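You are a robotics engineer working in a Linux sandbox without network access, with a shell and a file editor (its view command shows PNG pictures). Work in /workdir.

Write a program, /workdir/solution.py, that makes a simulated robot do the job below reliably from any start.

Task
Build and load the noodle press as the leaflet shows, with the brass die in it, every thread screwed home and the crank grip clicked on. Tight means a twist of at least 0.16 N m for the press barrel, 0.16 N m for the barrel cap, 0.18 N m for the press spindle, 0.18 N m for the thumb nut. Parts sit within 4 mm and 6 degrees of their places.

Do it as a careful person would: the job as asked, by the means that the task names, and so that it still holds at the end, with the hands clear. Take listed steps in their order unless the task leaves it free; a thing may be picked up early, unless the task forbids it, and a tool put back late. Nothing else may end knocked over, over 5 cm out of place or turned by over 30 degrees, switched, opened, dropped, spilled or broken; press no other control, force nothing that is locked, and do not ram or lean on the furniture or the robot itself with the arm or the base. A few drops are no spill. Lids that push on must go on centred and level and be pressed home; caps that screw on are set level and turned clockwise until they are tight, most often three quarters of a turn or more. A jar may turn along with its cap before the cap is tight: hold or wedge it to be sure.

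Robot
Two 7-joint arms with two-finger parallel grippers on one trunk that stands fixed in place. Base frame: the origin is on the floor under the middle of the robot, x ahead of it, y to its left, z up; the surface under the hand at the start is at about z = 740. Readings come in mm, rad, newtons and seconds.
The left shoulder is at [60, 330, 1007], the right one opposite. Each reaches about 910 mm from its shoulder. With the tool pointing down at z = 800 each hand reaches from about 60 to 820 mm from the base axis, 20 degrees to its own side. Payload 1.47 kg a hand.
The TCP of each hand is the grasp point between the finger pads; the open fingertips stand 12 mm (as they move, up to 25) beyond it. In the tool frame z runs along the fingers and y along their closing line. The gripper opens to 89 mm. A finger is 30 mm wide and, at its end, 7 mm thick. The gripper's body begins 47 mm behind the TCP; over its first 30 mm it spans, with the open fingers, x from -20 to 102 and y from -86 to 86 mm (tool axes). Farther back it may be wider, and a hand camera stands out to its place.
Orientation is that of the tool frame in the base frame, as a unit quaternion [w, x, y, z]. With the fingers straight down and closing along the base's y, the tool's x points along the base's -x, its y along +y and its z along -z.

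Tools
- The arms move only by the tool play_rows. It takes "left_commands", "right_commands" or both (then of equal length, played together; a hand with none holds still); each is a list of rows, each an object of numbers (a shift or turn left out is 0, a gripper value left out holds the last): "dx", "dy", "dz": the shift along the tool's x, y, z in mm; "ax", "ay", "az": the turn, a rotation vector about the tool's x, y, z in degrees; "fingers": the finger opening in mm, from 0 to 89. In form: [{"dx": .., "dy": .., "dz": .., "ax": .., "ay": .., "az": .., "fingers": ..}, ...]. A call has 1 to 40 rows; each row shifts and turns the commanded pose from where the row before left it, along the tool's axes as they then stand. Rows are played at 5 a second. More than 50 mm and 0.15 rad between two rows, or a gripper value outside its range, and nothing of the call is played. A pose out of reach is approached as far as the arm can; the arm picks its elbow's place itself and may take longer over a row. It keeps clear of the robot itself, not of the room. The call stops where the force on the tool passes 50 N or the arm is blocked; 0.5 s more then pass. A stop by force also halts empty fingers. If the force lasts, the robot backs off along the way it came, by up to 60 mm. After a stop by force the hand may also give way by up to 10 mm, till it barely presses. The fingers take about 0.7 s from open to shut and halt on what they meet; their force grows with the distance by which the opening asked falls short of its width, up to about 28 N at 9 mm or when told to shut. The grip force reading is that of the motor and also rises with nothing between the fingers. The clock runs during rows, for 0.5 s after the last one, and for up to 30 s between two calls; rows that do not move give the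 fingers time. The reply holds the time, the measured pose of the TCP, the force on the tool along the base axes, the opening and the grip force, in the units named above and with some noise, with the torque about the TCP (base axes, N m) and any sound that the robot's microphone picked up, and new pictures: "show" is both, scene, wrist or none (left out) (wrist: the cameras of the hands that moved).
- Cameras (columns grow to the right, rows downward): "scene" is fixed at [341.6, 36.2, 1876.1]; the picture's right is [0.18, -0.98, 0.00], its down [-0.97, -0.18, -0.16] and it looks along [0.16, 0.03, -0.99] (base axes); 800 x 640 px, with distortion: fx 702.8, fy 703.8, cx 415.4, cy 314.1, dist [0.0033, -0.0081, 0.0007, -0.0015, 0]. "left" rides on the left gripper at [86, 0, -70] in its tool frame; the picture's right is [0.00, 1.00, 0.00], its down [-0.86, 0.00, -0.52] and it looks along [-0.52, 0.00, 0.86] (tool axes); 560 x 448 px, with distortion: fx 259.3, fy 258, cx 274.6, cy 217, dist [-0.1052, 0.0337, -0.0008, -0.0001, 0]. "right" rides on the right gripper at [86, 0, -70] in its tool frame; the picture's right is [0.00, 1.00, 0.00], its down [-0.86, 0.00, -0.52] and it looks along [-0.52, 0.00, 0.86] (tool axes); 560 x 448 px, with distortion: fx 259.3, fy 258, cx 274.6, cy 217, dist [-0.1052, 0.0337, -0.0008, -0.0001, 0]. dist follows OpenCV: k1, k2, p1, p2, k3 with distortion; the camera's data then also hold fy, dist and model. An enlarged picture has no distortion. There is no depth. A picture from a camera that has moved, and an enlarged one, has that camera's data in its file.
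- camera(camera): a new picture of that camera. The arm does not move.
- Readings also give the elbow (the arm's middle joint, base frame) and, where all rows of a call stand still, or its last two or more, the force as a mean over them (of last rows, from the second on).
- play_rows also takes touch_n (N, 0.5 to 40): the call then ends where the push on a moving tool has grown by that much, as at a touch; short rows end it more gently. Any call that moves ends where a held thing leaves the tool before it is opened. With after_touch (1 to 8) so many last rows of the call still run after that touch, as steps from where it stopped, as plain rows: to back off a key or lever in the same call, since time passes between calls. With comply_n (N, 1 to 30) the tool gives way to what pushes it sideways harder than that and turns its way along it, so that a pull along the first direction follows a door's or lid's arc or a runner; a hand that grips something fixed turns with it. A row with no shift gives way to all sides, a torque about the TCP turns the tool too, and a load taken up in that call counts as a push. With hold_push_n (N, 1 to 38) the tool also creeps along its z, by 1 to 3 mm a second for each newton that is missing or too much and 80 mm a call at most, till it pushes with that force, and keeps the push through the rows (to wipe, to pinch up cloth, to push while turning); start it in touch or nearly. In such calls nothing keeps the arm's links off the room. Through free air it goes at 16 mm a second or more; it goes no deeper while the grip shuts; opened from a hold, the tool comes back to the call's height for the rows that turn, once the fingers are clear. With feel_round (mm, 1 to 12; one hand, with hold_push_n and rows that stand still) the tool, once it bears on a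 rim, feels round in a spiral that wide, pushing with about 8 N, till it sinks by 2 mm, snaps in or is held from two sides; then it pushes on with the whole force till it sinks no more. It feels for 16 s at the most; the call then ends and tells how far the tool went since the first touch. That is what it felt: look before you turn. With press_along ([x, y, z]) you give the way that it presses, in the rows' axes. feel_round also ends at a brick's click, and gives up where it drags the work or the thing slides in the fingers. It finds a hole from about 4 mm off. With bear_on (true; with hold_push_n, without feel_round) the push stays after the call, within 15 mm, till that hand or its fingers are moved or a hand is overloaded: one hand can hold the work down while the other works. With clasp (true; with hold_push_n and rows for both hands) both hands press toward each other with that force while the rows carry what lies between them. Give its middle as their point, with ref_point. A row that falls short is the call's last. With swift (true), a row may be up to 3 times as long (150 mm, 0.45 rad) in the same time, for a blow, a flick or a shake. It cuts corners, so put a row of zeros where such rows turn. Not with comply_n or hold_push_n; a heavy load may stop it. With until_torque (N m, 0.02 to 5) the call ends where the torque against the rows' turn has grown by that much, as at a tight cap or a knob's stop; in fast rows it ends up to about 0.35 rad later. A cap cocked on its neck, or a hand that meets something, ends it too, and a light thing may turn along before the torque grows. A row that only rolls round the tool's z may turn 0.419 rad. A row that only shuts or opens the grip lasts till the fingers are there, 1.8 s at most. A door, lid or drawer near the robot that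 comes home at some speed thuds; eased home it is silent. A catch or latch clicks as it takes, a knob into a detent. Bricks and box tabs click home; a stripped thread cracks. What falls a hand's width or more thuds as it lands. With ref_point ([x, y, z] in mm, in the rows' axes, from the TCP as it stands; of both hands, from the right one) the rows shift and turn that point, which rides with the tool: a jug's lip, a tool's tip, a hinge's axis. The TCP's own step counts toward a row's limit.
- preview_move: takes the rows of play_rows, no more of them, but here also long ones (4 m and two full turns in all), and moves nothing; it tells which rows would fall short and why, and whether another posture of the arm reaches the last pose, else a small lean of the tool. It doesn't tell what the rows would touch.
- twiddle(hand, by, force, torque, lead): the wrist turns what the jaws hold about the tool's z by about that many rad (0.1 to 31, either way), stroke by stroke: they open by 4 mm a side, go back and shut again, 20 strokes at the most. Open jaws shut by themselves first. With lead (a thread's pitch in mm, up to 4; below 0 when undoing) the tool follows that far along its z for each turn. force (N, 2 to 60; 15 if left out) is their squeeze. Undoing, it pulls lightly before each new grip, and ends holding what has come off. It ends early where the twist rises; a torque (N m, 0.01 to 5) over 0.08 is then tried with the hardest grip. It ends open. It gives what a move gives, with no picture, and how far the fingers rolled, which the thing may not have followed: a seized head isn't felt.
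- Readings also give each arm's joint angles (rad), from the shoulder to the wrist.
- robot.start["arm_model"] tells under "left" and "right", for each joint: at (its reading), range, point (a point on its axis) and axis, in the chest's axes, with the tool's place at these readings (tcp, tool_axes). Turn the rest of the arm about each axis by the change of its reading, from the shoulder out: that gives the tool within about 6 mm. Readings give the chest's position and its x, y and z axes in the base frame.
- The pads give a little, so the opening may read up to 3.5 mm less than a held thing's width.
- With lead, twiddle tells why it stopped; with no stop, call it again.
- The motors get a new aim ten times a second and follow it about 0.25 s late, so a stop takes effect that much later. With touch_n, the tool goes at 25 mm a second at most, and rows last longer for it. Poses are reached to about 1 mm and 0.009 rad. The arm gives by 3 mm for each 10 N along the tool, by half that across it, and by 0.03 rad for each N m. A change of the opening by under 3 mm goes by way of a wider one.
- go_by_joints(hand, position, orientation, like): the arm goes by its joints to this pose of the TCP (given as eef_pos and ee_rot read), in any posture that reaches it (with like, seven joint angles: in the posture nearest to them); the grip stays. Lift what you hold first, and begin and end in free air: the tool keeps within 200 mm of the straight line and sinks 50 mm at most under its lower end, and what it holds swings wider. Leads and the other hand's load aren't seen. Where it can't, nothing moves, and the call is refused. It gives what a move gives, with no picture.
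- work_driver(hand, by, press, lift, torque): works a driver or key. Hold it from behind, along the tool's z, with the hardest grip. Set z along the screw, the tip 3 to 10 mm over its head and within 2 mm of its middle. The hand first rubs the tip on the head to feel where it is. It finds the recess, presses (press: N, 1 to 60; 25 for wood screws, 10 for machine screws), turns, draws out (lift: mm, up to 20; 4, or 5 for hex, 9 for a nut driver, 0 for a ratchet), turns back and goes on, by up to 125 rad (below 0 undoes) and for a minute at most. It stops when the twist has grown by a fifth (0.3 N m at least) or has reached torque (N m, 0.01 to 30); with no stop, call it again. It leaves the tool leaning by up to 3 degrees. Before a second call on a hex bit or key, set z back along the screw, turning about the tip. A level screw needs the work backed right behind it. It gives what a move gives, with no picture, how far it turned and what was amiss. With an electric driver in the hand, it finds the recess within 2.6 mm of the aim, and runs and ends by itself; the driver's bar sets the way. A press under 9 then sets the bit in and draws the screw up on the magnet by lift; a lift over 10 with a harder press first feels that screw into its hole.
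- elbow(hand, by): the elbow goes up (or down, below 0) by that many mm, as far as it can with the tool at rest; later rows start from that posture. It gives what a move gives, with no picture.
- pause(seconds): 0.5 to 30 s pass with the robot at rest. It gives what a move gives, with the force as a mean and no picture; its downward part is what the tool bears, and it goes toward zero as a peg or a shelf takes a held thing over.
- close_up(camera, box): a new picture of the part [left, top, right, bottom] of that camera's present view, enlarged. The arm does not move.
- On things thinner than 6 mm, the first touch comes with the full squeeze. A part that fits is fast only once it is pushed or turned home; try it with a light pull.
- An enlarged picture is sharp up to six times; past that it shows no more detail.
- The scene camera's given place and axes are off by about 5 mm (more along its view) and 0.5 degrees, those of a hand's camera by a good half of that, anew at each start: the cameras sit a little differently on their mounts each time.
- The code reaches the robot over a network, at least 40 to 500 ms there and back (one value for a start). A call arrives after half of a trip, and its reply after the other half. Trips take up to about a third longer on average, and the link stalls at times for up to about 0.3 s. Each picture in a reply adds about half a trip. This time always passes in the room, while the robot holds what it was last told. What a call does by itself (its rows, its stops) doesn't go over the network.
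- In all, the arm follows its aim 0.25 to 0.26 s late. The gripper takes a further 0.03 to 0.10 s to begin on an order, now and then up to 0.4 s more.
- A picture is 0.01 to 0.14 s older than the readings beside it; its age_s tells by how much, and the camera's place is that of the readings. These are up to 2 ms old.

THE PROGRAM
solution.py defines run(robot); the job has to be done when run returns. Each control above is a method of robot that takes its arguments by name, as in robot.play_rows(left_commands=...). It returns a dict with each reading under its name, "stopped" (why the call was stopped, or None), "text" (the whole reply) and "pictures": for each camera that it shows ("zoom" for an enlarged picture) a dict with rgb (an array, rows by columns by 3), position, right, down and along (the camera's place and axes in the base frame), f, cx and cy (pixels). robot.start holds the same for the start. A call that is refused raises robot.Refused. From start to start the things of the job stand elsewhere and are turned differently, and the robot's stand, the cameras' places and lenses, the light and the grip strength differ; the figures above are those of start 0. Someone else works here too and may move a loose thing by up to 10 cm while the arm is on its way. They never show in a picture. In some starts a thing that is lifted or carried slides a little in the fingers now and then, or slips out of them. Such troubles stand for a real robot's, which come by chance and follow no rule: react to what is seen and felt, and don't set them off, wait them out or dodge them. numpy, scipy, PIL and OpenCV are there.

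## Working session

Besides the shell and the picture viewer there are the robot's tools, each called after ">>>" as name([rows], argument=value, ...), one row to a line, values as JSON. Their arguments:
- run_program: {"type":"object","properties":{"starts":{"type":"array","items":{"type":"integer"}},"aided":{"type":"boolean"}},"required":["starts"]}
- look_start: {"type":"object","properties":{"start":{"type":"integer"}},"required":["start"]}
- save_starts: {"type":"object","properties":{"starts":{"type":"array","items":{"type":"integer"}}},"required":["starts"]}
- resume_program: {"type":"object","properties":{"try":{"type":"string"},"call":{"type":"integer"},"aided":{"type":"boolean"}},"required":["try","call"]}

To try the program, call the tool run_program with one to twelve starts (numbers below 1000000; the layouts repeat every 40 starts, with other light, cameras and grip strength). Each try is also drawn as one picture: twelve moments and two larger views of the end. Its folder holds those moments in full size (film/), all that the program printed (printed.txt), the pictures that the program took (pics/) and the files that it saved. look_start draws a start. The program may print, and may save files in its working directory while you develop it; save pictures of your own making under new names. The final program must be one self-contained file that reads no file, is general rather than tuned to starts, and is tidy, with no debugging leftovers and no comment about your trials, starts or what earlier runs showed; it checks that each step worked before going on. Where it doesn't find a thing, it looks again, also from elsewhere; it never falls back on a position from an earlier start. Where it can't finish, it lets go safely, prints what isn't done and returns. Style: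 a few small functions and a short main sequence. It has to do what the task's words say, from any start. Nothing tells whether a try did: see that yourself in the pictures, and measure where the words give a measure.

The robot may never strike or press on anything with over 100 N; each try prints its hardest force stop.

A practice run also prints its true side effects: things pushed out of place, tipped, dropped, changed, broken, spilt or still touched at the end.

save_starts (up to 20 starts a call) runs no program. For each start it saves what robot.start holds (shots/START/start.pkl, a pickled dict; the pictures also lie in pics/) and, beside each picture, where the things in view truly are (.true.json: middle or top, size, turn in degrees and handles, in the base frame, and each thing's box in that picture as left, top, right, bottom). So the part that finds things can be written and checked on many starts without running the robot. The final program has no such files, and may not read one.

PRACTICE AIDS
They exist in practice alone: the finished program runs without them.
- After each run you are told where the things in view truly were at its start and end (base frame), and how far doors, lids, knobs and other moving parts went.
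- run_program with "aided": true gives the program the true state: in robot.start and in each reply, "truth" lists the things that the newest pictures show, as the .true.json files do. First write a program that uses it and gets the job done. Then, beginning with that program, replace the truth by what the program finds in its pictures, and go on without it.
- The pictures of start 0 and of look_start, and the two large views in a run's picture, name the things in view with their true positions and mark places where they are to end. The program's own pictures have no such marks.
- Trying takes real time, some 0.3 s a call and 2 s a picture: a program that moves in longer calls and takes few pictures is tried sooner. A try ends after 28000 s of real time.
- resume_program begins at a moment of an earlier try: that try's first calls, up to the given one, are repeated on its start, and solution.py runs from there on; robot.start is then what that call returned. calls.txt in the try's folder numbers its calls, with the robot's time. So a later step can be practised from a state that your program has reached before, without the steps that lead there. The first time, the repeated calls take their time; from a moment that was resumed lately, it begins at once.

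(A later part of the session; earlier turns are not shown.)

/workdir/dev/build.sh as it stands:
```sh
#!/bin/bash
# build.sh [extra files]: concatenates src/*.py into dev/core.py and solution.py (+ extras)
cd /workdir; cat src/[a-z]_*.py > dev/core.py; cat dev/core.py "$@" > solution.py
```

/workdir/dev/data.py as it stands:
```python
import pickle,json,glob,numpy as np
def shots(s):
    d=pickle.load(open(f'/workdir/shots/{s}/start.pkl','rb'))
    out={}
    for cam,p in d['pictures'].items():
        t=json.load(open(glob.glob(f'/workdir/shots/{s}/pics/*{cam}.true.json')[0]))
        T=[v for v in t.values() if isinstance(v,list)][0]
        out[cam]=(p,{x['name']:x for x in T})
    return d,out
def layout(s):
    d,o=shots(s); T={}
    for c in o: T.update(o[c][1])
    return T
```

```bash
cd /workdir; cat dev/explib.py; cat dev/mont.py dev/show.py dev/vcol.py; ls runs/013_start7 runs/013_start7/pics | head -50; cat runs/013_start7/printed.txt | head -60
```

```text
import numpy as np, cv2, pickle, math
from scipy.spatial.transform import Rotation as Rot
np.set_printoptions(precision=2,suppress=True,linewidth=200)
def q2R(q): return Rot.from_quat([q[1],q[2],q[3],q[0]]).as_matrix()
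def R2q(R):
    q=Rot.from_matrix(R).as_quat(); return [float(q[3]),float(q[0]),float(q[1]),float(q[2])]
def down(yaw,tilt=0):
    c,s=np.cos(np.radians(yaw)),np.sin(np.radians(yaw))
    R=np.array([[c,s,0],[s,-c,0],[0,0,-1.]])
    return R@Rot.from_euler('y',tilt,degrees=True).as_matrix()
class H:
    def __init__(s,robot,side):
        s.robot=robot;s.side=side;s.r=robot.start;s.cp=s.p;s.cR=s.R
    @property
    def p(s): return np.array(s.r[s.side+'_eef_pos'])
    @property
    def R(s): return q2R(s.r[s.side+'_ee_rot'])
    def play(s,rows,**k):
        s.r=s.robot.play_rows(**{s.side+'_commands':rows},**k)
        for w in rows:
            s.cp=s.cp+s.cR@np.array([w.get(a,0) for a in ('dx','dy','dz')]); s.cR=s.cR@Rot.from_rotvec(np.radians([w.get(a,0) for a in ('ax','ay','az')])).as_matrix()
        if s.r['stopped']: s.cp=s.p;s.cR=s.R
        return s.r
    def rows(s,p,R,step=40,turn=0.14,n=None):
        p0,R0=s.cp,s.cR
        w=Rot.from_matrix(R0.T@R).as_rotvec()
        n=n or max(1,int(np.ceil(max(np.linalg.norm(p-p0)/step,np.linalg.norm(w)/turn))))
        out=[]
        for i in range(n):
            Ri=R0@Rot.from_rotvec(w*i/n).as_matrix()
            d=Ri.T@(np.array(p)-p0)/n
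            out.append(dict(zip(('dx','dy','dz','ax','ay','az'),map(float,[*d,*np.degrees(w/n)]))))
        return out
    def go(s,p,R=None,step=40,**k):
        R=s.cR if R is None else R
        p=np.array(p,float)
        s.play(s.rows(p,R,step),**k)
        print(s.side,'go',p,'err',s.p-p,np.degrees(Rot.from_matrix(R.T@s.R).as_rotvec()),s.r['stopped'],'J',s.r[s.side+'_joint angles'],'t',s.r['time'])
        return s.r
    def jump(s,p,R,like=None):
        k={} if like is None else {'like':like}
        s.r=s.robot.go_by_joints(hand=s.side,position=[float(x) for x in p],orientation=R2q(R),**k)
        s.cp=np.array(p,float);s.cR=R
        print(s.side,'jump',p,'err',s.p-p,np.degrees(Rot.from_matrix(R.T@s.R).as_rotvec()),s.r['stopped'],'J',s.r[s.side+'_joint angles'],'t',s.r['time'])
    def grip(s,w):
        s.play([{'fingers':w}]); print('grip',w,s.r[s.side+'_opening'],s.r[s.side+'_grasp_force'],s.r['time'])
def project(pic,P):
    d=np.atleast_2d(P)-pic['position']
    z=d@pic['along'];x=d@pic['right']/z;y=d@pic['down']/z
    if 'dist' in pic:
        k1,k2,p1,p2,k3=pic['dist'];r2=x*x+y*y;g=1+k1*r2+k2*r2*r2+k3*r2**3
        x,y=x*g+2*p1*x*y+p2*(r2+2*x*x),y*g+p1*(r2+2*y*y)+2*p2*x*y
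    return np.c_[pic['f']*x+pic['cx'],pic.get('fy',pic['f'])*y+pic['cy']]
LOG=[]
def shot(h,tag,P=None,rad=None):
    r=h.robot.camera(camera=h.side); pic=r['pictures'][h.side]
    LOG.append((tag,h.side,h.p,h.R,pic))
    if P is not None:
        u=project(pic,P)[0]; s=rad*pic['f']/((np.array(P)-pic['position'])@pic['along'])
        box=[int(max(0,u[0]-s*1.25)),int(max(0,u[1]-s)),int(min(560,u[0]+s*1.25)),int(min(448,u[1]+s))]
        z=h.robot.close_up(camera=h.side,box=box)
        LOG.append((tag+'_z',h.side,h.p,h.R,z['pictures']['zoom']))
def save(): pickle.dump(LOG,open('log.pkl','wb'))

CAM=np.array([86,0,-70.])
def aim(P,az,el,dist,flip=False):
    """camera looks at P from azimuth az, elevation el"""
    a,e=np.radians([az,el]); v=np.array([np.cos(a)*np.cos(e),np.sin(a)*np.cos(e),np.sin(e)])
    R=down(az,-(90-el-31.2)) if not flip else down(az+180,(90-el+31.2))
    return np.array(P)+dist*v-R@CAM,R
def ext(w): return 12.3+np.sqrt(55**2-(35.465-(89-w)/2)**2)-42.04
def st(h,tag=''):
    r=h.r;s=h.side
    extra=[l for l in r['text'].split('\n') if ':' not in l or not l.split(':')[0].startswith(('left','right','time','chest'))]
    print(tag,'p',h.p,'F',r[s+'_ft_force'],'T',r[s+'_ft_torque'],'open',r[s+'_opening'],r[s+'_grasp_force'],'t',r['time'],extra)
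def mv(h,p,R=None,step=35,**k):
    R=h.cR if R is None else R
    rows=h.rows(np.array(p,float),R,step)
    for i in range(0,len(rows),39):
        h.play(rows[i:i+39]+[{}],**k)
        if h.r['stopped']: break
    if h.r['stopped'] and not k: st(h,'!!STOP')
    if h.r['stopped']: h.play([{}]*2); h.cp=h.p
    elif np.linalg.norm(h.p-h.cp)>2.2 and not k:
        e=h.p-h.cp; h.play([{}]*3); print('lag',e,h.p-h.cp)
        if np.linalg.norm(h.p-h.cp)<6: h.cp=h.p
def fine(h,p,tol=.45):
    for i in range(6):
        e=np.array(p)-h.p
        if np.linalg.norm(e[:2])<tol: break
        h.play(h.rows(h.cp+e*[.7,.7,0],h.cR,n=1)+[{}])
def truth(h,n):
    r=h.robot.camera(camera='scene')
    for t in r.get('truth',[]):
        if t['name'] in n: print('   TRUTH',t['name'],t['centre'],t['yaw'],t['tilt'],t['foot_top_z'])
def pick(h,xy,ztip,w,yaw,tilt=0,up=930,wide=16):
    R=down(yaw,tilt); s=min(8,tilt*.3)
    G=np.array([xy[0],xy[1],ztip+(15-s)*np.sin(np.radians(tilt))])
    p=G-R@[-s,0,ext(w)]
    mv(h,[h.cp[0],h.cp[1],max(up,h.cp[2])]); mv(h,[p[0],p[1],up],R); h.play([{'fingers':min(89,w+wide)}])
    mv(h,p+[0,0,25]); mv(h,p,step=10); fine(h,p)
    h.play([{'fingers':0}]); st(h,'grasp')
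    h.off=h.p-[xy[0],xy[1],740]
    mv(h,h.cp+[0,0,20],step=8); mv(h,[p[0],p[1],up]); h.play([{}]*3); st(h,'lifted')
def over(h,xy,z,yaw,tilt=0,up=930):
    R=down(yaw,tilt); off=R@h.cR.T@h.off; h.off=off
    p=np.array([xy[0],xy[1],z])+off
    mv(h,[h.cp[0],h.cp[1],max(up,h.cp[2])]); mv(h,[p[0],p[1],max(up,p[2])],R); mv(h,p+[0,0,15]); mv(h,p,step=8); fine(h,p)
def lower(h,d,f=4,v=.8):
    mv(h,h.cp-[0,0,d],step=v,touch_n=f); st(h,'lowered foot %s'%(h.p-h.off))
def release(h,by=12,up=930):
    h.play([{'fingers':min(89,h.r[h.side+'_opening']+by)}]); mv(h,h.cp+[0,0,30],step=10); mv(h,[h.cp[0],h.cp[1],max(up,h.cp[2])])
def near(h,tag):
    r=h.robot.camera(camera=h.side); LOG.append((tag,h.side,h.p,h.R,r['pictures'][h.side]))
def bowlR(az,lean):
    return down(az+90)@Rot.from_euler('x',lean,degrees=True).as_matrix()
def tr(h,n):
    r=h.robot.camera(camera='scene')
    t=[t for t in r['truth'] if t['name']==n]
    if not t:
        r=h.robot.camera(camera=h.side)
        t=[t for t in r['truth'] if t['name']==n]
    print('   TRUTH',{k:v for k,v in t[0].items() if k!='size'} if t else None); return np.array(t[0]['centre']) if t else None
def tw(h,**k):
    h.r=h.robot.twiddle(hand=h.side,**k); h.cp=h.p;h.cR=h.R; st(h,'twiddle %s'%k)
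import sys,pickle,numpy as np,cv2
def mont(ims,cols=2,size=None,out='/tmp/m.png'):
    size=size or (ims[0].shape[1],ims[0].shape[0])
    rows=(len(ims)+cols-1)//cols
    m=np.zeros((rows*size[1],cols*size[0],3),np.uint8)
    for j,im in enumerate(ims):
        m[(j//cols)*size[1]:(j//cols+1)*size[1],(j%cols)*size[0]:(j%cols+1)*size[0]]=cv2.resize(np.ascontiguousarray(im),size,interpolation=cv2.INTER_AREA)
    cv2.imwrite(out,m[...,::-1])
from mont import *
import glob
d=sorted(glob.glob('../runs/*'))[-1] if len(sys.argv)<2 else glob.glob(f'../runs/{sys.argv[1]}*')[0]
L=pickle.load(open(d+'/log.pkl','rb'))
print([l[0] for l in L])
mont([l[4]['rgb'] for l in L],4,(440,352))
import sys
from core import *
from data import *
from mont import mont
COL=dict(table=(0,110,0),steel=(90,90,120),grey=(170,170,170),plain=(255,255,255),slotted=(255,150,255),black=(40,40,40),wood=(140,70,20),beech=(230,170,110),brass=(255,230,0),red=(255,0,0),blue=(0,60,255),green=(0,255,120))
def colmap(plan):
    im=np.zeros(plan.seen.shape+(3,),np.uint8); im[plan.seen]=(0,200,255)
    for k,c in COL.items(): im[plan.colours[k]>0]=c
    return im
if __name__=='__main__':
    ims=[]
    for a in sys.argv[1:]:
        s,cam=a.split(':'); d,o=shots(int(s)); ims.append(colmap(Plan(View(o[cam][0]))))
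    mont(ims,3)
runs/013_start7:
calls.txt
film
film.png
log.pkl
pics
printed.txt
solution.py

runs/013_start7/pics:
297_scene.json
297_scene.png
298_scene.json
298_scene.png
323_right.json
323_right.png
326_scene.json
326_scene.png
329_scene.json
329_scene.png
331_right.json
331_right.png
332_scene.json
332_scene.png
358_right.json
358_right.png
361_scene.json
361_scene.png
364_scene.json
364_scene.png
365_right.json
365_right.png
368_scene.json
368_scene.png
370_scene.json
370_scene.png
372_right.json
372_right.png
373_scene.json
373_scene.png
389_right.json
389_right.png
390_scene.json
390_scene.png
399_right.json
399_right.png
400_scene.json
400_scene.png
403_scene.json
403_scene.png
   TRUTH {'name': 'barrel cap', 'centre': [745.0, -282.0, 754.0], 'yaw': -83.0, 'tilt': 0, 'foot_top_z': [740.0, 768.0]}
lag [ 2.3 -1.3 -1.4] [ 2.2 -1.1 -1.2]
grasp p [ 745.3 -282.1  766.5] F [-0.3, 0.6, -0.6] T [0.03, -0.02, 0.03] open 61.5 27.3 t 415.9 []
lag [-1.46  1.57  1.6 ] [-1.46  1.47  1.5 ]
lifted p [ 745.1 -282.6  900.6] F [0.1, 0.1, -0.4] T [0.02, -0.01, 0.0] open 61.5 27.3 t 421.2 []
lag [ 1.8  0.3 -1.4] [ 1.8  0.3 -1.4]
lag [-1.41 -1.06  2.5 ] [-1.51 -1.26  2.4 ]
lowered foot [515.39   0.04 943.6 ] p [515.7   0.1 970.1] F [-3.0, -3.5, 0.8] T [0.0, 0.03, 0.03] open 61.5 27.8 t 437.8 []
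   TRUTH {'name': 'barrel cap', 'centre': [515.0, 0.0, 957.0], 'yaw': -54.0, 'tilt': 0, 'foot_top_z': [943.0, 971.0]}
twiddle {'by': 20, 'lead': 3, 'force': 20, 'torque': 0.25} p [514.8  -0.5 966.2] F [-0.2, 1.2, -0.2] T [-0.02, -0.01, 0.0] open 76.6 0.1 t 494.0 ['fingers rolled: 12.2', 'strokes: 7', 'stopped: the twist at the wrist rose to the torque asked for']
   TRUTH {'name': 'barrel cap', 'centre': [515.0, 0.0, 952.0], 'yaw': -52.0, 'tilt': 0, 'foot_top_z': [938.0, 966.0]}
   TRUTH {'name': 'press spindle', 'centre': [616.0, -139.0, 799.0], 'yaw': -81.0, 'tilt': 0, 'foot_top_z': [746.0, 853.0]}
grasp p [ 615.9 -138.4  834.1] F [0.1, -0.2, 0.4] T [0.01, 0.05, 0.01] open 25.6 28.2 t 514.5 []
lifted p [ 615.9 -139.8  900.5] F [0.1, 1.0, -1.2] T [0.01, 0.01, 0.03] open 25.6 28.3 t 518.2 []
lowered foot [515.19  -0.77 960.1 ] p [ 514.8   -0.3 1048.2] F [0.4, 0.0, 0.1] T [0.03, 0.05, 0.01] open 25.6 28.1 t 533.6 []
   TRUTH {'name': 'press spindle', 'centre': [515.0, 0.0, 1013.0], 'yaw': -51.0, 'tilt': 0, 'foot_top_z': [960.0, 1067.0]}
   TRUTH {'name': 'press spindle', 'centre': [515.0, 0.0, 1013.0], 'yaw': -51.0, 'tilt': 0, 'foot_top_z': [960.0, 1067.0]}
twiddle {'by': 30, 'lead': 4, 'force': 20, 'torque': 0.27} p [ 515.     0.3 1037.3] F [-0.3, -0.2, 0.2] T [-0.03, -0.03, -0.01] open 38.3 0.0 t 599.0 ['fingers rolled: 17.977', 'strokes: 7']
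   TRUTH {'name': 'press spindle', 'centre': [515.0, 0.0, 1002.0], 'yaw': 2.0, 'tilt': 0, 'foot_top_z': [948.0, 1055.0]}
twiddle {'by': 30, 'lead': 4, 'force': 20, 'torque': 0.27} p [ 514.8    0.2 1036.6] F [0.0, 0.4, 0.0] T [-0.01, 0.02, -0.01] open 38.3 0.1 t 620.9 ['fingers rolled: 0.716', 'strokes: 2', 'stopped: the twist at the wrist rose to the torque asked for']
   TRUTH {'name': 'press spindle', 'centre': [515.0, 0.0, 1001.0], 'yaw': -55.0, 'tilt': 0, 'foot_top_z': [948.0, 1055.0]}
   TRUTH {'name': 'press crank', 'centre': [743.0, -190.0, 759.0], 'yaw': -174.0, 'tilt': 0, 'foot_top_z': [740.0, 779.0]}
grasp p [ 774.3 -186.9  771.6] F [0.1, -0.6, 0.7] T [0.03, 0.01, 0.03] open 22.0 27.8 t 639.0 []
lifted p [ 772.2 -186.4  899.6] F [0.7, 0.8, -0.9] T [-0.01, 0.0, -0.02] open 22.0 27.6 t 643.1 []
   TRUTH {'name': 'press crank', 'centre': [741.0, -189.0, 888.0], 'yaw': -175.0, 'tilt': 0, 'foot_top_z': [868.0, 907.0]}
lag [-0.29 -2.25  0.1 ] [-0.39 -2.15  0.  ]
   TRUTH {'name': 'press crank', 'centre': [515.0, -34.0, 1079.0], 'yaw': -90.0, 'tilt': 0, 'foot_top_z': [1060.0, 1099.0]}
lowered foot [ 515.11    0.45 1027.7 ] p [ 515.3   -2.1 1059.3] F [-0.2, -0.4, -0.1] T [0.0, 0.01, 0.0] open 22.0 27.7 t 665.6 []
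   TRUTH {'name': 'press crank', 'centre': [515.0, -34.0, 1047.0], 'yaw': -90.0, 'tilt': 0, 'foot_top_z': [1028.0, 1067.0]}
push p [ 515.3   -1.8 1059.1] F [-2.1, -5.1, 7.7] T [-0.11, 0.13, -0.02] open 22.0 27.7 t 668.0 []
   TRUTH {'name': 'press crank', 'centre': [515.0, -33.0, 1047.0], 'yaw': -90.0, 'tilt': 0, 'foot_top_z': [1028.0, 1067.0]}
lag [-0.1  2.2 -5.5] [-0.1  2.2 -5.6]
lag [ 0.2  1.3 -6. ] [ 0.2  1.2 -6.1]
   TRUTH {'name': 'press crank', 'centre': [515.0, -36.0, 1044.0], 'yaw': -90.0, 'tilt': 9, 'foot_top_z': [1018.0, 1070.0]}
   TRUTH {'name': 'thumb nut', 'centre': [643.0, -19.0, 747.0], 'yaw': -117.0, 'tilt': 0, 'foot_top_z': [740.0, 755.0]}
lag [ 1.8  3.5 -4.9] [ 1.9  3.7 -4.9]
lag [ 1.3  4.2 -7.6] [ 1.5  4.2 -7.3]
lag [ 1.5  4.2 -7.3] [ 1.5  4.2 -7.3]
lag [ 1.2  2.5 -5.8] [ 0.9  2.2 -6.2]
lag [-0.2   3.5  -4.94] [-0.3   3.6  -4.94]
lag [-0.3   3.9  -4.54] [-0.3   3.8  -4.54]
grasp p [642.6 -19.3 765.3] F [-1.7, -0.5, 4.5] T [-0.03, 0.04, -0.01] open 27.7 28.4 t 701.7 []
lifted p [643.7 -20.3 899. ] F [-0.5, -0.1, -0.5] T [0.0, -0.01, 0.02] open 27.7 28.4 t 705.9 []
lag [-1.7 -1.8 -1.8] [-1.6 -1.7 -1.9]
lag [ 2.1 -1.1  2. ] [ 2.1 -0.8  1.8]
lowered foot [ 514.6    0.6 1049. ] p [ 514.2    0.3 1074.3] F [-3.1, -2.9, 0.2] T [-0.06, 0.0, -0.01] open 27.7 27.8 t 723.8 []
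   TRUTH {'name': 'thumb nut', 'centre': [515.0, 0.0, 1055.0], 'yaw': -113.0, 'tilt': 0, 'foot_top_z': [1048.0, 1063.0]}
twiddle {'by': 30, 'lead': 1.5, 'force': 20, 'torque': 0.27} p [ 515.    -0.1 1071.9] F [-0.1, 0.3, -0.1] T [-0.02, 0.01, -0.05] open 42.2 0.1 t 784.6 ['fingers rolled: 17.453', 'strokes: 7']
   TRUTH {'name': 'thumb nut', 'centre': [515.0, 0.0, 1052.0], 'yaw': -33.0, 'tilt': 0, 'foot_top_z': [1044.0, 1059.0]}
   TRUTH {'name': 'press crank', 'centre': [510.0, -36.0, 1043.0], 'yaw': -98.0, 'tilt': 11, 'foot_top_z': [1016.0, 1071.0]}
twiddle {'by': 30, 'lead': 1.5, 'force': 20, 'torque': 0.27} p [ 515.2    0.4 1069.7] F [0.7, 0.8, 0.1] T [0.02, -0.01, 0.01] open 42.2 0.1 t 843.7 ['fingers rolled: 15.708', 'strokes: 6']
   TRUTH {'name': 'thumb nut', 'centre': [515.0, 0.0, 1049.0], 'yaw': 147.0, 'tilt': 0, 'foot_top_z': [1041.0, 1056.0]}
   TRUTH {'name': 'press crank', 'centre': [509.0, -34.0, 1046.0], 'yaw': -101.0, 'tilt': 3, 'foot_top_z': [1025.0, 1068.0]}
twiddle {'by': 30, 'lead': 1.5, 'force': 20, 'torque': 0.27} p [ 515.6    0.1 1069.5] F [-0.2, 0.1, 0.4] T [0.0, 0.01, -0.01] open 42.2 0.0 t 879.0 ['fingers rolled: 5.323', 'strokes: 4', 'stopped: the twist at the wrist rose to the torque asked for']
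   TRUTH {'name': 'thumb nut', 'centre': [515.0, 0.0, 1048.0], 'yaw': -145.0, 'tilt': 0, 'foot_top_z': [1040.0, 1055.0]}
   TRUTH {'name': 'press crank', 'centre': [508.0, -33.0, 1047.0], 'yaw': -102.0, 'tilt': 0, 'foot_top_z': [1028.0, 1067.0]}
lag [-1.2  1.5  1.4] [-1.3  1.4  1.2]
lag [ 1.1 -2.7  0. ] [ 1.1 -2.8 -0.1]
{'name': 'press crank', 'centre': [508.0, -33.0, 1047.0], 'size': [90.0, 22.0, 39.0], 'yaw': -102.0, 'tilt': 0, 'foot_top_z': [1028.0, 1067.0]}
   TRUTH {'name': 'crank grip', 'centre': [629.0, -223.0, 791.0], 'yaw': -81.0, 'tilt': 0, 'foot_top_z': [770.0, 812.0]}
```

View /workdir/start0/pics/000_scene.png

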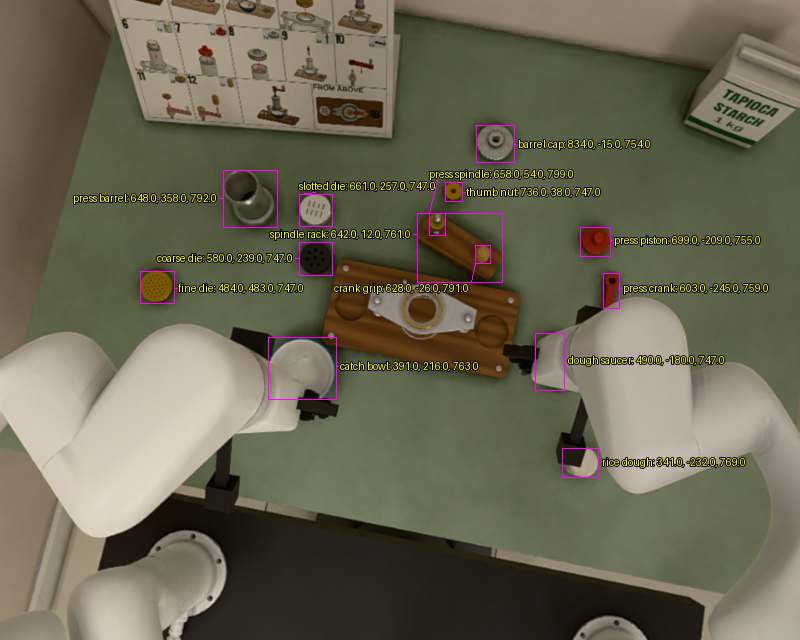

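```bash
cd /workdir; bash dev/build.sh; cd dev; timeout 560 python tdet.py scene
```

```text
0 9.2; 1 8.5; 2 9.4; 3 10.3; 4 12.5; 5 8.7; 6 8.6; 7 10.9; 8 10.5; 9 9.4; 10 8.6; 11 8.7; 12 12.0; 13 8.3; 14 11.4; 15 11.6; 16 9.0; 17 8.7; 18 9.0; 19 9.8; 
slotted die   good  79   84   83   80   79   77   78   79    0   81   79   79   76   78   80   80   72   79   82   75 
              bad   70   47   65   74   40   65   73   72   76   43   75   58   57   49   63   61   49   47   52   72  ['barrel cap']
coarse die    good  88   87    0   88   87   88   88   85   83   91   86   89   82   88   74   89   78   92   90   75 
              bad   56   72   49   83   77   79   87   79   59   80   68   61   71   52   69   65   80   61   55   68  ['?', 'rice dough']
fine die      good  97   98   97   98   98   95    0   95   96   98   17   93   96   90   96   82   82   98   93   92 
              bad   34   33   34   33   32   32   31   33   33   33    3   31   34   31   30   21   32   31   34   31  []
catch bowl    good  49   73   74   50   54   67   74   67   80   69   83   44   72   69   77   60   73   82   53    0 
              bad   39    0    0   44    0    0   35   46   40   32    0   41    0   45   43   31   34    0   42    0  ['?', 'press barrel']
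press barrel  good  76    0   70   68   74   64    0    0   81   73   61   70   79   80   73   80   84   90   71   87 
              bad   72   65   65   74   62   73   77   73   65   61   73   65   69   62   71   66   76   78   73   73  ['?', 'barrel cap', 'rice dough']
rice dough    good   0   92   91   93   88   51   93   94   95   89   76   88    0   92    0   96   92   81   92   92 
              bad   58   56   58   55   56   55   56   56   54   57   54   59   54   58   58   55   55   54   57   58  ['?']
press piston  good  82   83   74   85   73   87   82   90   84   85   84   54   86   83   71   84   36   86   45   86 
              bad   37   42   40   42   37   42   33   41   39   39   44   40   42   40   38   43   40   39   42   38  []
barrel cap    good  93   71   84   94   60   93   94   95   94    0   94   84   73    0   93   76   95   96   96   92 
              bad   65   70   69   71   64   66   68   68   65   64   70   66   64   64   64   68   65   68   68   70  ['rice dough', 'slotted die']
press spindle good  65   56   60   62   63   59   50   60   60   63    0   67   60   59   62   64   63   60   64   56 
              bad   53   38   36   38   44   45   35   48   37   48   35   38   33   47   44   42   46   37   31   39  ['?', 'thumb nut']
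press crank   good  46   70   69   66   58   68   42   69   68   68   64   66   73   64   55   69   70   72   67   63 
              bad   37   38   40   39   36   39   38   39   38   38   37   37   39   38   36   39   35   38   38   38  []
thumb nut     good  87   87   85   82   77   79   76   82   84   82    0   76   86   82   74    0   77   80   85   79 
              bad   46   54   50   54   56   54   35   49   51   49   32   53   48   49   55   50   52   47   51   53  ['?', 'fine die', 'press spindle', 'spindle rack']
crank grip    good  85   83   88   84   68   75   83   86   81    0   71   60   91   76   59   82   80   83   83   75 
              bad   44    7   47   11   49   13   13   17   33   46    4   32   46    8   33   40   17   42   49    9  ['?']
saucer        good   0   10   93    0   91   56    0   92    0   88    0   90    0    0    0    0   94   89 
              bad    7   10    0   10    7    0    8    0   13   11   19   12   15    8    9    7    0   12  []
stand         good  64    0   55   38   56   40   43    0   68   30   38   67   38   72   57   57   64   56 
              bad    0   29   28   29   26   25   33   25   35   22   33   37   29   46   30   28   39   28  ['?']
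rack          good  72   63   61   76   54   38   43   72   71   74   69   75   67 
              bad   41   36   37   36   36   43   32   33   37   39   42   35   34  []
```

```bash
cd /workdir/dev; python - <<'E'
from data import *
import numpy as np
for s in range(20):
    d,o=shots(s); L=layout(s)
    print(s,d['left_eef_pos'],d['right_eef_pos'],d['left_ee_rot'],d['right_ee_rot'],np.round(o['scene'][0]['position']),round(o['scene'][0]['f']), [k for k in L if k not in ('slotted die','coarse die','fine die','catch bowl','press barrel','rice dough','press piston','barrel cap','press spindle','press crank','thumb nut','crank grip')], len(L))
print(d.keys())
print({k:v for k,v in o['scene'][0].items() if k!='rgb'})
for k,v in L.items(): print(v)
E
```

```text
0 [342.5, 189.8, 1132.3] [442.2, -136.1, 1045.9] [0.0, 0.0, 1.0, 0.0] [0.0, 0.0, 1.0, 0.0] [ 342.   36. 1876.] 703 ['dough saucer', 'spindle rack'] 14
1 [355.0, 165.6, 1126.4] [441.6, -138.8, 1038.7] [0.0, 0.0, 1.0, 0.0] [0.0, 0.0, 1.0, 0.0] [ 294. -250. 1863.] 620 ['dough saucer', 'spindle rack'] 14
2 [430.7, 169.4, 1073.3] [352.3, -170.7, 1105.1] [0.0, 0.0, 1.0, 0.0] [0.0, 0.0, 1.0, 0.0] [ 338.  -79. 1942.] 624 ['dough saucer'] 13
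3 [359.2, 156.1, 1101.0] [396.9, -237.7, 1037.2] [0.0, 0.0, 1.0, 0.0] [0.001, 0.001, 1.0, 0.0] [ 224. -280. 1880.] 676 ['dough saucer', 'spindle rack'] 14
4 [348.9, 177.6, 1112.1] [431.8, -167.2, 1052.6] [0.0, 0.0, 1.0, 0.0] [0.001, 0.001, 1.0, 0.0] [ 306.  371. 1892.] 611 ['dough saucer', 'spindle rack'] 14
5 [462.0, 243.4, 1046.0] [353.8, -167.8, 1125.2] [0.0, 0.0, 1.0, 0.0] [0.0, 0.0, 1.0, 0.0] [ 284. -280. 1820.] 596 ['dough saucer'] 13
6 [318.4, 37.3, 1136.4] [380.2, -263.5, 1096.7] [0.0, 0.0, 1.0, 0.0] [0.0, 0.0, 1.0, 0.0] [ 225. -298. 1915.] 711 ['dough saucer', 'spindle rack'] 14
7 [436.0, 155.5, 1041.8] [346.1, -610.0, 1085.1] [0.0, 0.0, 1.0, 0.0] [0.0, 0.0, 1.0, 0.0] [ 239. -285. 1931.] 803 [] 12
8 [361.9, 149.6, 1134.3] [369.9, -129.1, 1125.7] [0.0, 0.0, 1.0, 0.0] [0.0, 0.0, 1.0, 0.0] [  90. -374. 2213.] 881 ['dough saucer'] 13
9 [361.5, 289.3, 1114.5] [474.1, -123.0, 1055.8] [0.0, 0.0, 1.0, 0.0] [0.0, 0.0, 1.0, 0.0] [ 348.   60. 1881.] 742 ['dough saucer', 'spindle rack'] 14
10 [428.2, 175.6, 1049.9] [404.6, -224.3, 1078.2] [0.0, 0.0, 1.0, 0.0] [0.0, 0.0, 1.0, 0.0] [ -58. -678. 2072.] 881 ['dough saucer', 'spindle rack'] 14
11 [400.3, 232.1, 1051.6] [458.7, -61.3, 1042.4] [0.0, 0.0, 1.0, 0.0] [0.0, 0.0, 1.0, 0.0] [  96.  459. 2220.] 877 ['dough saucer', 'spindle rack'] 14
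12 [425.8, 181.1, 1073.6] [378.9, -98.7, 1134.9] [0.0, 0.0, 1.0, 0.0] [0.0, 0.0, 1.0, 0.0] [ 464. -297. 1797.] 630 ['dough saucer'] 13
13 [349.0, 177.5, 1126.5] [369.8, -128.9, 1099.6] [0.0, 0.0, 1.0, 0.0] [0.0, 0.0, 1.0, 0.0] [ 104. -103. 2254.] 881 ['dough saucer', 'spindle rack'] 14
14 [411.6, 211.3, 1038.8] [435.9, -155.7, 1057.7] [0.0, 0.0, 1.0, 0.0] [0.001, 0.0, 1.0, 0.0] [ 323.  191. 1927.] 513 ['dough saucer', 'spindle rack'] 14
15 [366.3, 138.4, 1105.2] [424.3, -185.3, 1064.3] [0.0, 0.0, 1.0, 0.0] [0.001, 0.001, 1.0, 0.0] [ 294. -146. 1872.] 731 ['dough saucer', 'spindle rack'] 14
16 [412.0, 210.5, 1030.1] [418.5, -197.2, 1029.8] [0.0, 0.0, 1.0, 0.0] [0.0, 0.0, 1.0, 0.0] [ 249. -189. 1844.] 758 ['dough saucer', 'spindle rack'] 14
17 [382.6, 260.4, 1128.3] [379.8, -570.7, 1127.2] [0.001, 0.0, 1.0, 0.0] [0.0, 0.0, 1.0, 0.0] [ 335.  -19. 1967.] 847 [] 12
18 [379.0, 99.0, 1096.5] [363.3, -145.6, 1116.5] [0.0, 0.0, 1.0, 0.0] [0.0, 0.0, 1.0, 0.0] [ 365. -171. 1973.] 738 ['dough saucer'] 13
19 [375.9, 109.7, 1128.8] [421.1, -253.1, 1057.5] [0.0, 0.0, 1.0, 0.0] [0.0, 0.0, 1.0, 0.0] [ 345. -720. 1706.] 622 ['dough saucer', 'spindle rack'] 14
dict_keys(['stopped', 'text', 'time', 'left_eef_pos', 'left_ee_rot', 'left_ft_force', 'left_ft_torque', 'left_opening', 'left_grasp_force', 'left_joint angles', 'left_elbow', 'right_eef_pos', 'right_ee_rot', 'right_ft_force', 'right_ft_torque', 'right_opening', 'right_grasp_force', 'right_joint angles', 'right_elbow', 'chest position', 'chest axes', 'pictures', 'arm_model'])
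{'position': array([ 344.9, -719.9, 1705.8]), 'right': array([ 0.9319, -0.3627,  0.    ]), 'down': array([-0.2954, -0.7592, -0.5799]), 'along': array([ 0.2103,  0.5404, -0.8147]), 'f': 621.8, 'cx': 415.4, 'cy': 314.1, 'fy': 622.7, 'dist': array([ 0.0033, -0.0081,  0.0007, -0.0015,  0.    ]), 'model': 'radial', 'age_s': 0.133}
{'name': 'catch bowl', 'centre': [426.0, 144.0, 763.0], 'size': [108.0, 105.0, 46.0], 'yaw': -157.0, 'tilt': 0, 'foot_top_z': [740.0, 786.0], 'box': [265, 123, 331, 187]}
{'name': 'fine die', 'centre': [707.0, 87.0, 747.0], 'size': [52.0, 52.0, 14.0], 'yaw': 105.0, 'tilt': 0, 'foot_top_z': [740.0, 754.0], 'box': [257, 258, 279, 278]}
{'name': 'slotted die', 'centre': [733.0, 237.0, 747.0], 'size': [52.0, 52.0, 14.0], 'yaw': -144.0, 'tilt': 0, 'foot_top_z': [740.0, 754.0]}
{'name': 'coarse die', 'centre': [666.0, -39.0, 747.0], 'size': [52.0, 52.0, 14.0], 'yaw': -61.0, 'tilt': 0, 'foot_top_z': [740.0, 754.0], 'box': [200, 248, 225, 265]}
{'name': 'rice dough', 'centre': [403.0, -309.0, 769.0], 'size': [45.0, 45.0, 58.0], 'yaw': 70.0, 'tilt': 0, 'foot_top_z': [740.0, 798.0], 'box': [18, 132, 67, 165]}
{'name': 'press piston', 'centre': [504.0, -526.0, 755.0], 'size': [47.0, 47.0, 31.0], 'yaw': 110.0, 'tilt': 0, 'foot_top_z': [740.0, 771.0], 'box': [-21, 184, -7, 204]}
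{'name': 'press crank', 'centre': [900.0, -345.0, 759.0], 'size': [90.0, 22.0, 39.0], 'yaw': -154.0, 'tilt': 0, 'foot_top_z': [740.0, 779.0], 'box': [104, 304, 130, 326]}
{'name': 'press barrel', 'centre': [637.0, 206.0, 792.0], 'size': [69.0, 69.0, 105.0], 'yaw': 179.0, 'tilt': 0, 'foot_top_z': [740.0, 845.0], 'box': [305, 229, 343, 285]}
{'name': 'barrel cap', 'centre': [841.0, -175.0, 754.0], 'size': [61.0, 61.0, 28.0], 'yaw': 158.0, 'tilt': 0, 'foot_top_z': [740.0, 768.0]}
{'name': 'press spindle', 'centre': [684.0, -183.0, 799.0], 'size': [26.0, 26.0, 107.0], 'yaw': -102.0, 'tilt': 0, 'foot_top_z': [746.0, 853.0], 'box': [132, 264, 153, 295]}
{'name': 'thumb nut', 'centre': [798.0, -502.0, 747.0], 'size': [30.0, 30.0, 15.0], 'yaw': 113.0, 'tilt': 0, 'foot_top_z': [740.0, 755.0], 'box': [46, 286, 60, 297]}
{'name': 'crank grip', 'centre': [666.0, -266.0, 791.0], 'size': [23.0, 23.0, 42.0], 'yaw': -102.0, 'tilt': 0, 'foot_top_z': [770.0, 812.0], 'box': [100, 257, 117, 276]}
{'name': 'dough saucer', 'centre': [540.0, -330.0, 747.0], 'size': [92.0, 90.0, 14.0], 'yaw': -90.0, 'tilt': 0, 'foot_top_z': [740.0, 754.0], 'box': [48, 189, 92, 227]}
{'name': 'spindle rack', 'centre': [675.0, -227.0, 761.0], 'size': [140.0, 50.0, 42.0], 'yaw': -102.0, 'tilt': 0, 'foot_top_z': [740.0, 782.0], 'box': [100, 242, 164, 276]}
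```

```bash
cd /workdir/dev; cat e1.py | head -80; grep -n "bowl" -A14 ../runs/009_start7/solution.py | tail -80
```

```text
def pk(h,n,ztip,w,yaw,tilt=0,up=930,wide=16,known=None):
    for i in range(3):
        c=tr(h,n)
        c=known if c is None or (known is not None and np.linalg.norm(c[:2]-known)<2) else c
        mv(h,[400,-300,max(h.cp[2],950)]); mv(h,[400,-300,930])
        pick(h,c[:2],ztip,w,yaw,tilt,900,wide)
        if h.r[h.side+'_opening']>3: break
    mv(h,[500,-250,930]); mv(h,[500,-250,up])
def run(robot):
    L,h=H(robot,'left'),H(robot,'right')
    SR=np.array([515.0,.3])
    pk(h,'barrel cap',744,61,0,up=1020); over(h,SR,956,30,up=1020); near(h,'cap'); lower(h,22); tr(h,'barrel cap')
    tw(h,by=20,lead=3,force=20,torque=.25); tr(h,'barrel cap'); mv(h,h.cp+[0,0,50]); near(h,'cap')
    pk(h,'press spindle',809,26,0,up=1080,known=np.array([616,-139])); h.off[2]-=6; over(h,SR,974,30,up=1080); near(h,'spindle'); lower(h,30); tr(h,'press spindle')
    h.play([{'fingers':45}]); h.play([{}]*10); tr(h,'press spindle'); near(h,'spindle free')
    for i in range(3):
        tw(h,by=30,lead=4,force=20,torque=.27); tr(h,'press spindle')
        if h.r['stopped']: break
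    mv(h,h.cp+[0,0,50]); near(h,'spindle')
    c=tr(h,'press crank'); a=np.radians(-174); hub=c[:2]-34*np.array([np.cos(a),np.sin(a)])
    mv(h,[450,-250,1100]); mv(h,[450,-250,930])
    pick(h,hub,742,22,6,20,900); near(h,'crank'); tr(h,'press crank')
    mv(h,[550,-250,930]); mv(h,[550,-250,1100])
    over(h,SR,1060,90,20,up=1100); near(h,'crank over'); tr(h,'press crank'); lower(h,36); tr(h,'press crank'); near(h,'crank low')
    h.play([{}]*8,hold_push_n=10); st(h,'push'); h.cp=h.p; tr(h,'press crank')
    release(h,up=1100); near(h,'crank on'); tr(h,'press crank')
    pk(h,'thumb nut',743,30,0,up=1100); over(h,SR,1060,0,up=1100); near(h,'nut'); lower(h,22); tr(h,'thumb nut')
    for i in range(3):
        tw(h,by=30,lead=1.5,force=20,torque=.27); tr(h,'thumb nut'); tr(h,'press crank')
        if h.r['stopped']: break
    mv(h,h.cp+[0,0,50]); near(h,'nut')
    mv(h,[h.cp[0],h.cp[1],1130])
    r=h.robot.camera(camera=h.side); t=[t for t in r['truth'] if t['name']=='press crank'][0]; print(t)
    a=np.radians(t['yaw']); pin=SR+70*np.array([np.cos(a),np.sin(a)])
    pk(h,'crank grip',790,23,0,up=1130); h.off[2]-=30; over(h,pin,1072,0,up=1130); near(h,'grip'); lower(h,40); tr(h,'crank grip')
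    for f in (5,10,15,20,30):
        h.play([{}]*6,hold_push_n=f); st(h,'push %d'%f); tr(h,'crank grip')
        if 'click' in h.r['text']: break
    h.play([{}]*2); h.cp=h.p
    mv(h,h.cp+[0,0,8],step=1,touch_n=3); st(h,'pull'); tr(h,'crank grip')
    release(h,up=1130); near(h,'grip on'); tr(h,'crank grip')
    save()
111:def bowlR(az,lean):
112-    return down(az+90)@Rot.from_euler('x',lean,degrees=True).as_matrix()
113-def tr(h,n):
114-    r=h.robot.camera(camera='scene')
115-    t=[t for t in r['truth'] if t['name']==n]
116-    if not t:
117-        r=h.robot.camera(camera=h.side)
118-        t=[t for t in r['truth'] if t['name']==n]
119-    print('   TRUTH',{k:v for k,v in t[0].items() if k!='size'} if t else None); return np.array(t[0]['centre']) if t else None
120-def tw(h,**k):
121-    h.r=h.robot.twiddle(hand=h.side,**k); h.cp=h.p;h.cR=h.R; st(h,'twiddle %s'%k)
122-def run(robot):
123-    L,h=H(robot,'left'),H(robot,'right')
124-    SL=np.array([515.4,-.4]); SR=np.array([515.0,.3])
125-    c=np.array([564,198])
126:    R=bowlR(180,13)
127-    p=np.array([c[0]-51.5,c[1],786])+R@[0,0,24-25]
128:    L.play([{'fingers':26}]); mv(L,p-R@[0,0,120],R); mv(L,p-R@[0,0,30]); mv(L,p,step=8); L.play([{'fingers':0}]); st(L,'bowl')
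129-    L.off=L.p-[*c,740]
130:    mv(L,L.cp+[0,0,36],step=6); tr(L,'catch bowl')
131-    mv(L,np.array([400,198,776])+L.off,step=20); mv(L,np.array([400,0,776])+L.off,step=20);  mv(L,np.array([400,0,765])+L.off,step=20)
132:    mv(L,np.array([515-25,0,765])+L.off,step=8,touch_n=4); st(L,'in'); tr(L,'catch bowl')
133:    lower(L,10,3); L.play([{'fingers':16}]); st(L,'open'); L.play([{'dz':-5}]*8,touch_n=4); st(L,'out'); tr(L,'catch bowl')
134-    L.play([{'fingers':0}])
135:    R=bowlR(180,30)
136-    tip=lambda x,z: np.array([515.4+x,-.4,z])-R@[0,0,24.5]
137-    mv(L,tip(-95,830),R); mv(L,tip(-95,786),step=10); mv(L,tip(-50,786),step=1.2,touch_n=2.5); st(L,'pushed'); near(L,'pushed')
138:    mv(L,L.cp-[20,0,0],step=10);  mv(L,L.cp+[0,0,100]); mv(L,[400,400,1000],down(0)); tr(L,'catch bowl')
139-    pick(h,[619.5,-440],746,52,0); over(h,SR,855,30); near(h,'die'); lower(h,14); release(h); tr(h,'fine die'); near(h,'die')
140-    mv(h,[400,-400,1000],down(0))
141-    pick(L,[497,321.5],815,54,0,up=1000); near(L,'barrel'); over(L,SL,863,-30,up=1000); near(L,'barrel'); lower(L,22); tr(L,'press barrel')
142-    tw(L,by=1.5,lead=2,force=15); tr(L,'press barrel')
143-    tw(L,by=3,lead=2,force=20,torque=.25); tr(L,'press barrel')
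144-    tw(L,by=10,lead=2,force=20,torque=.25); tr(L,'press barrel')
145-    save()
```

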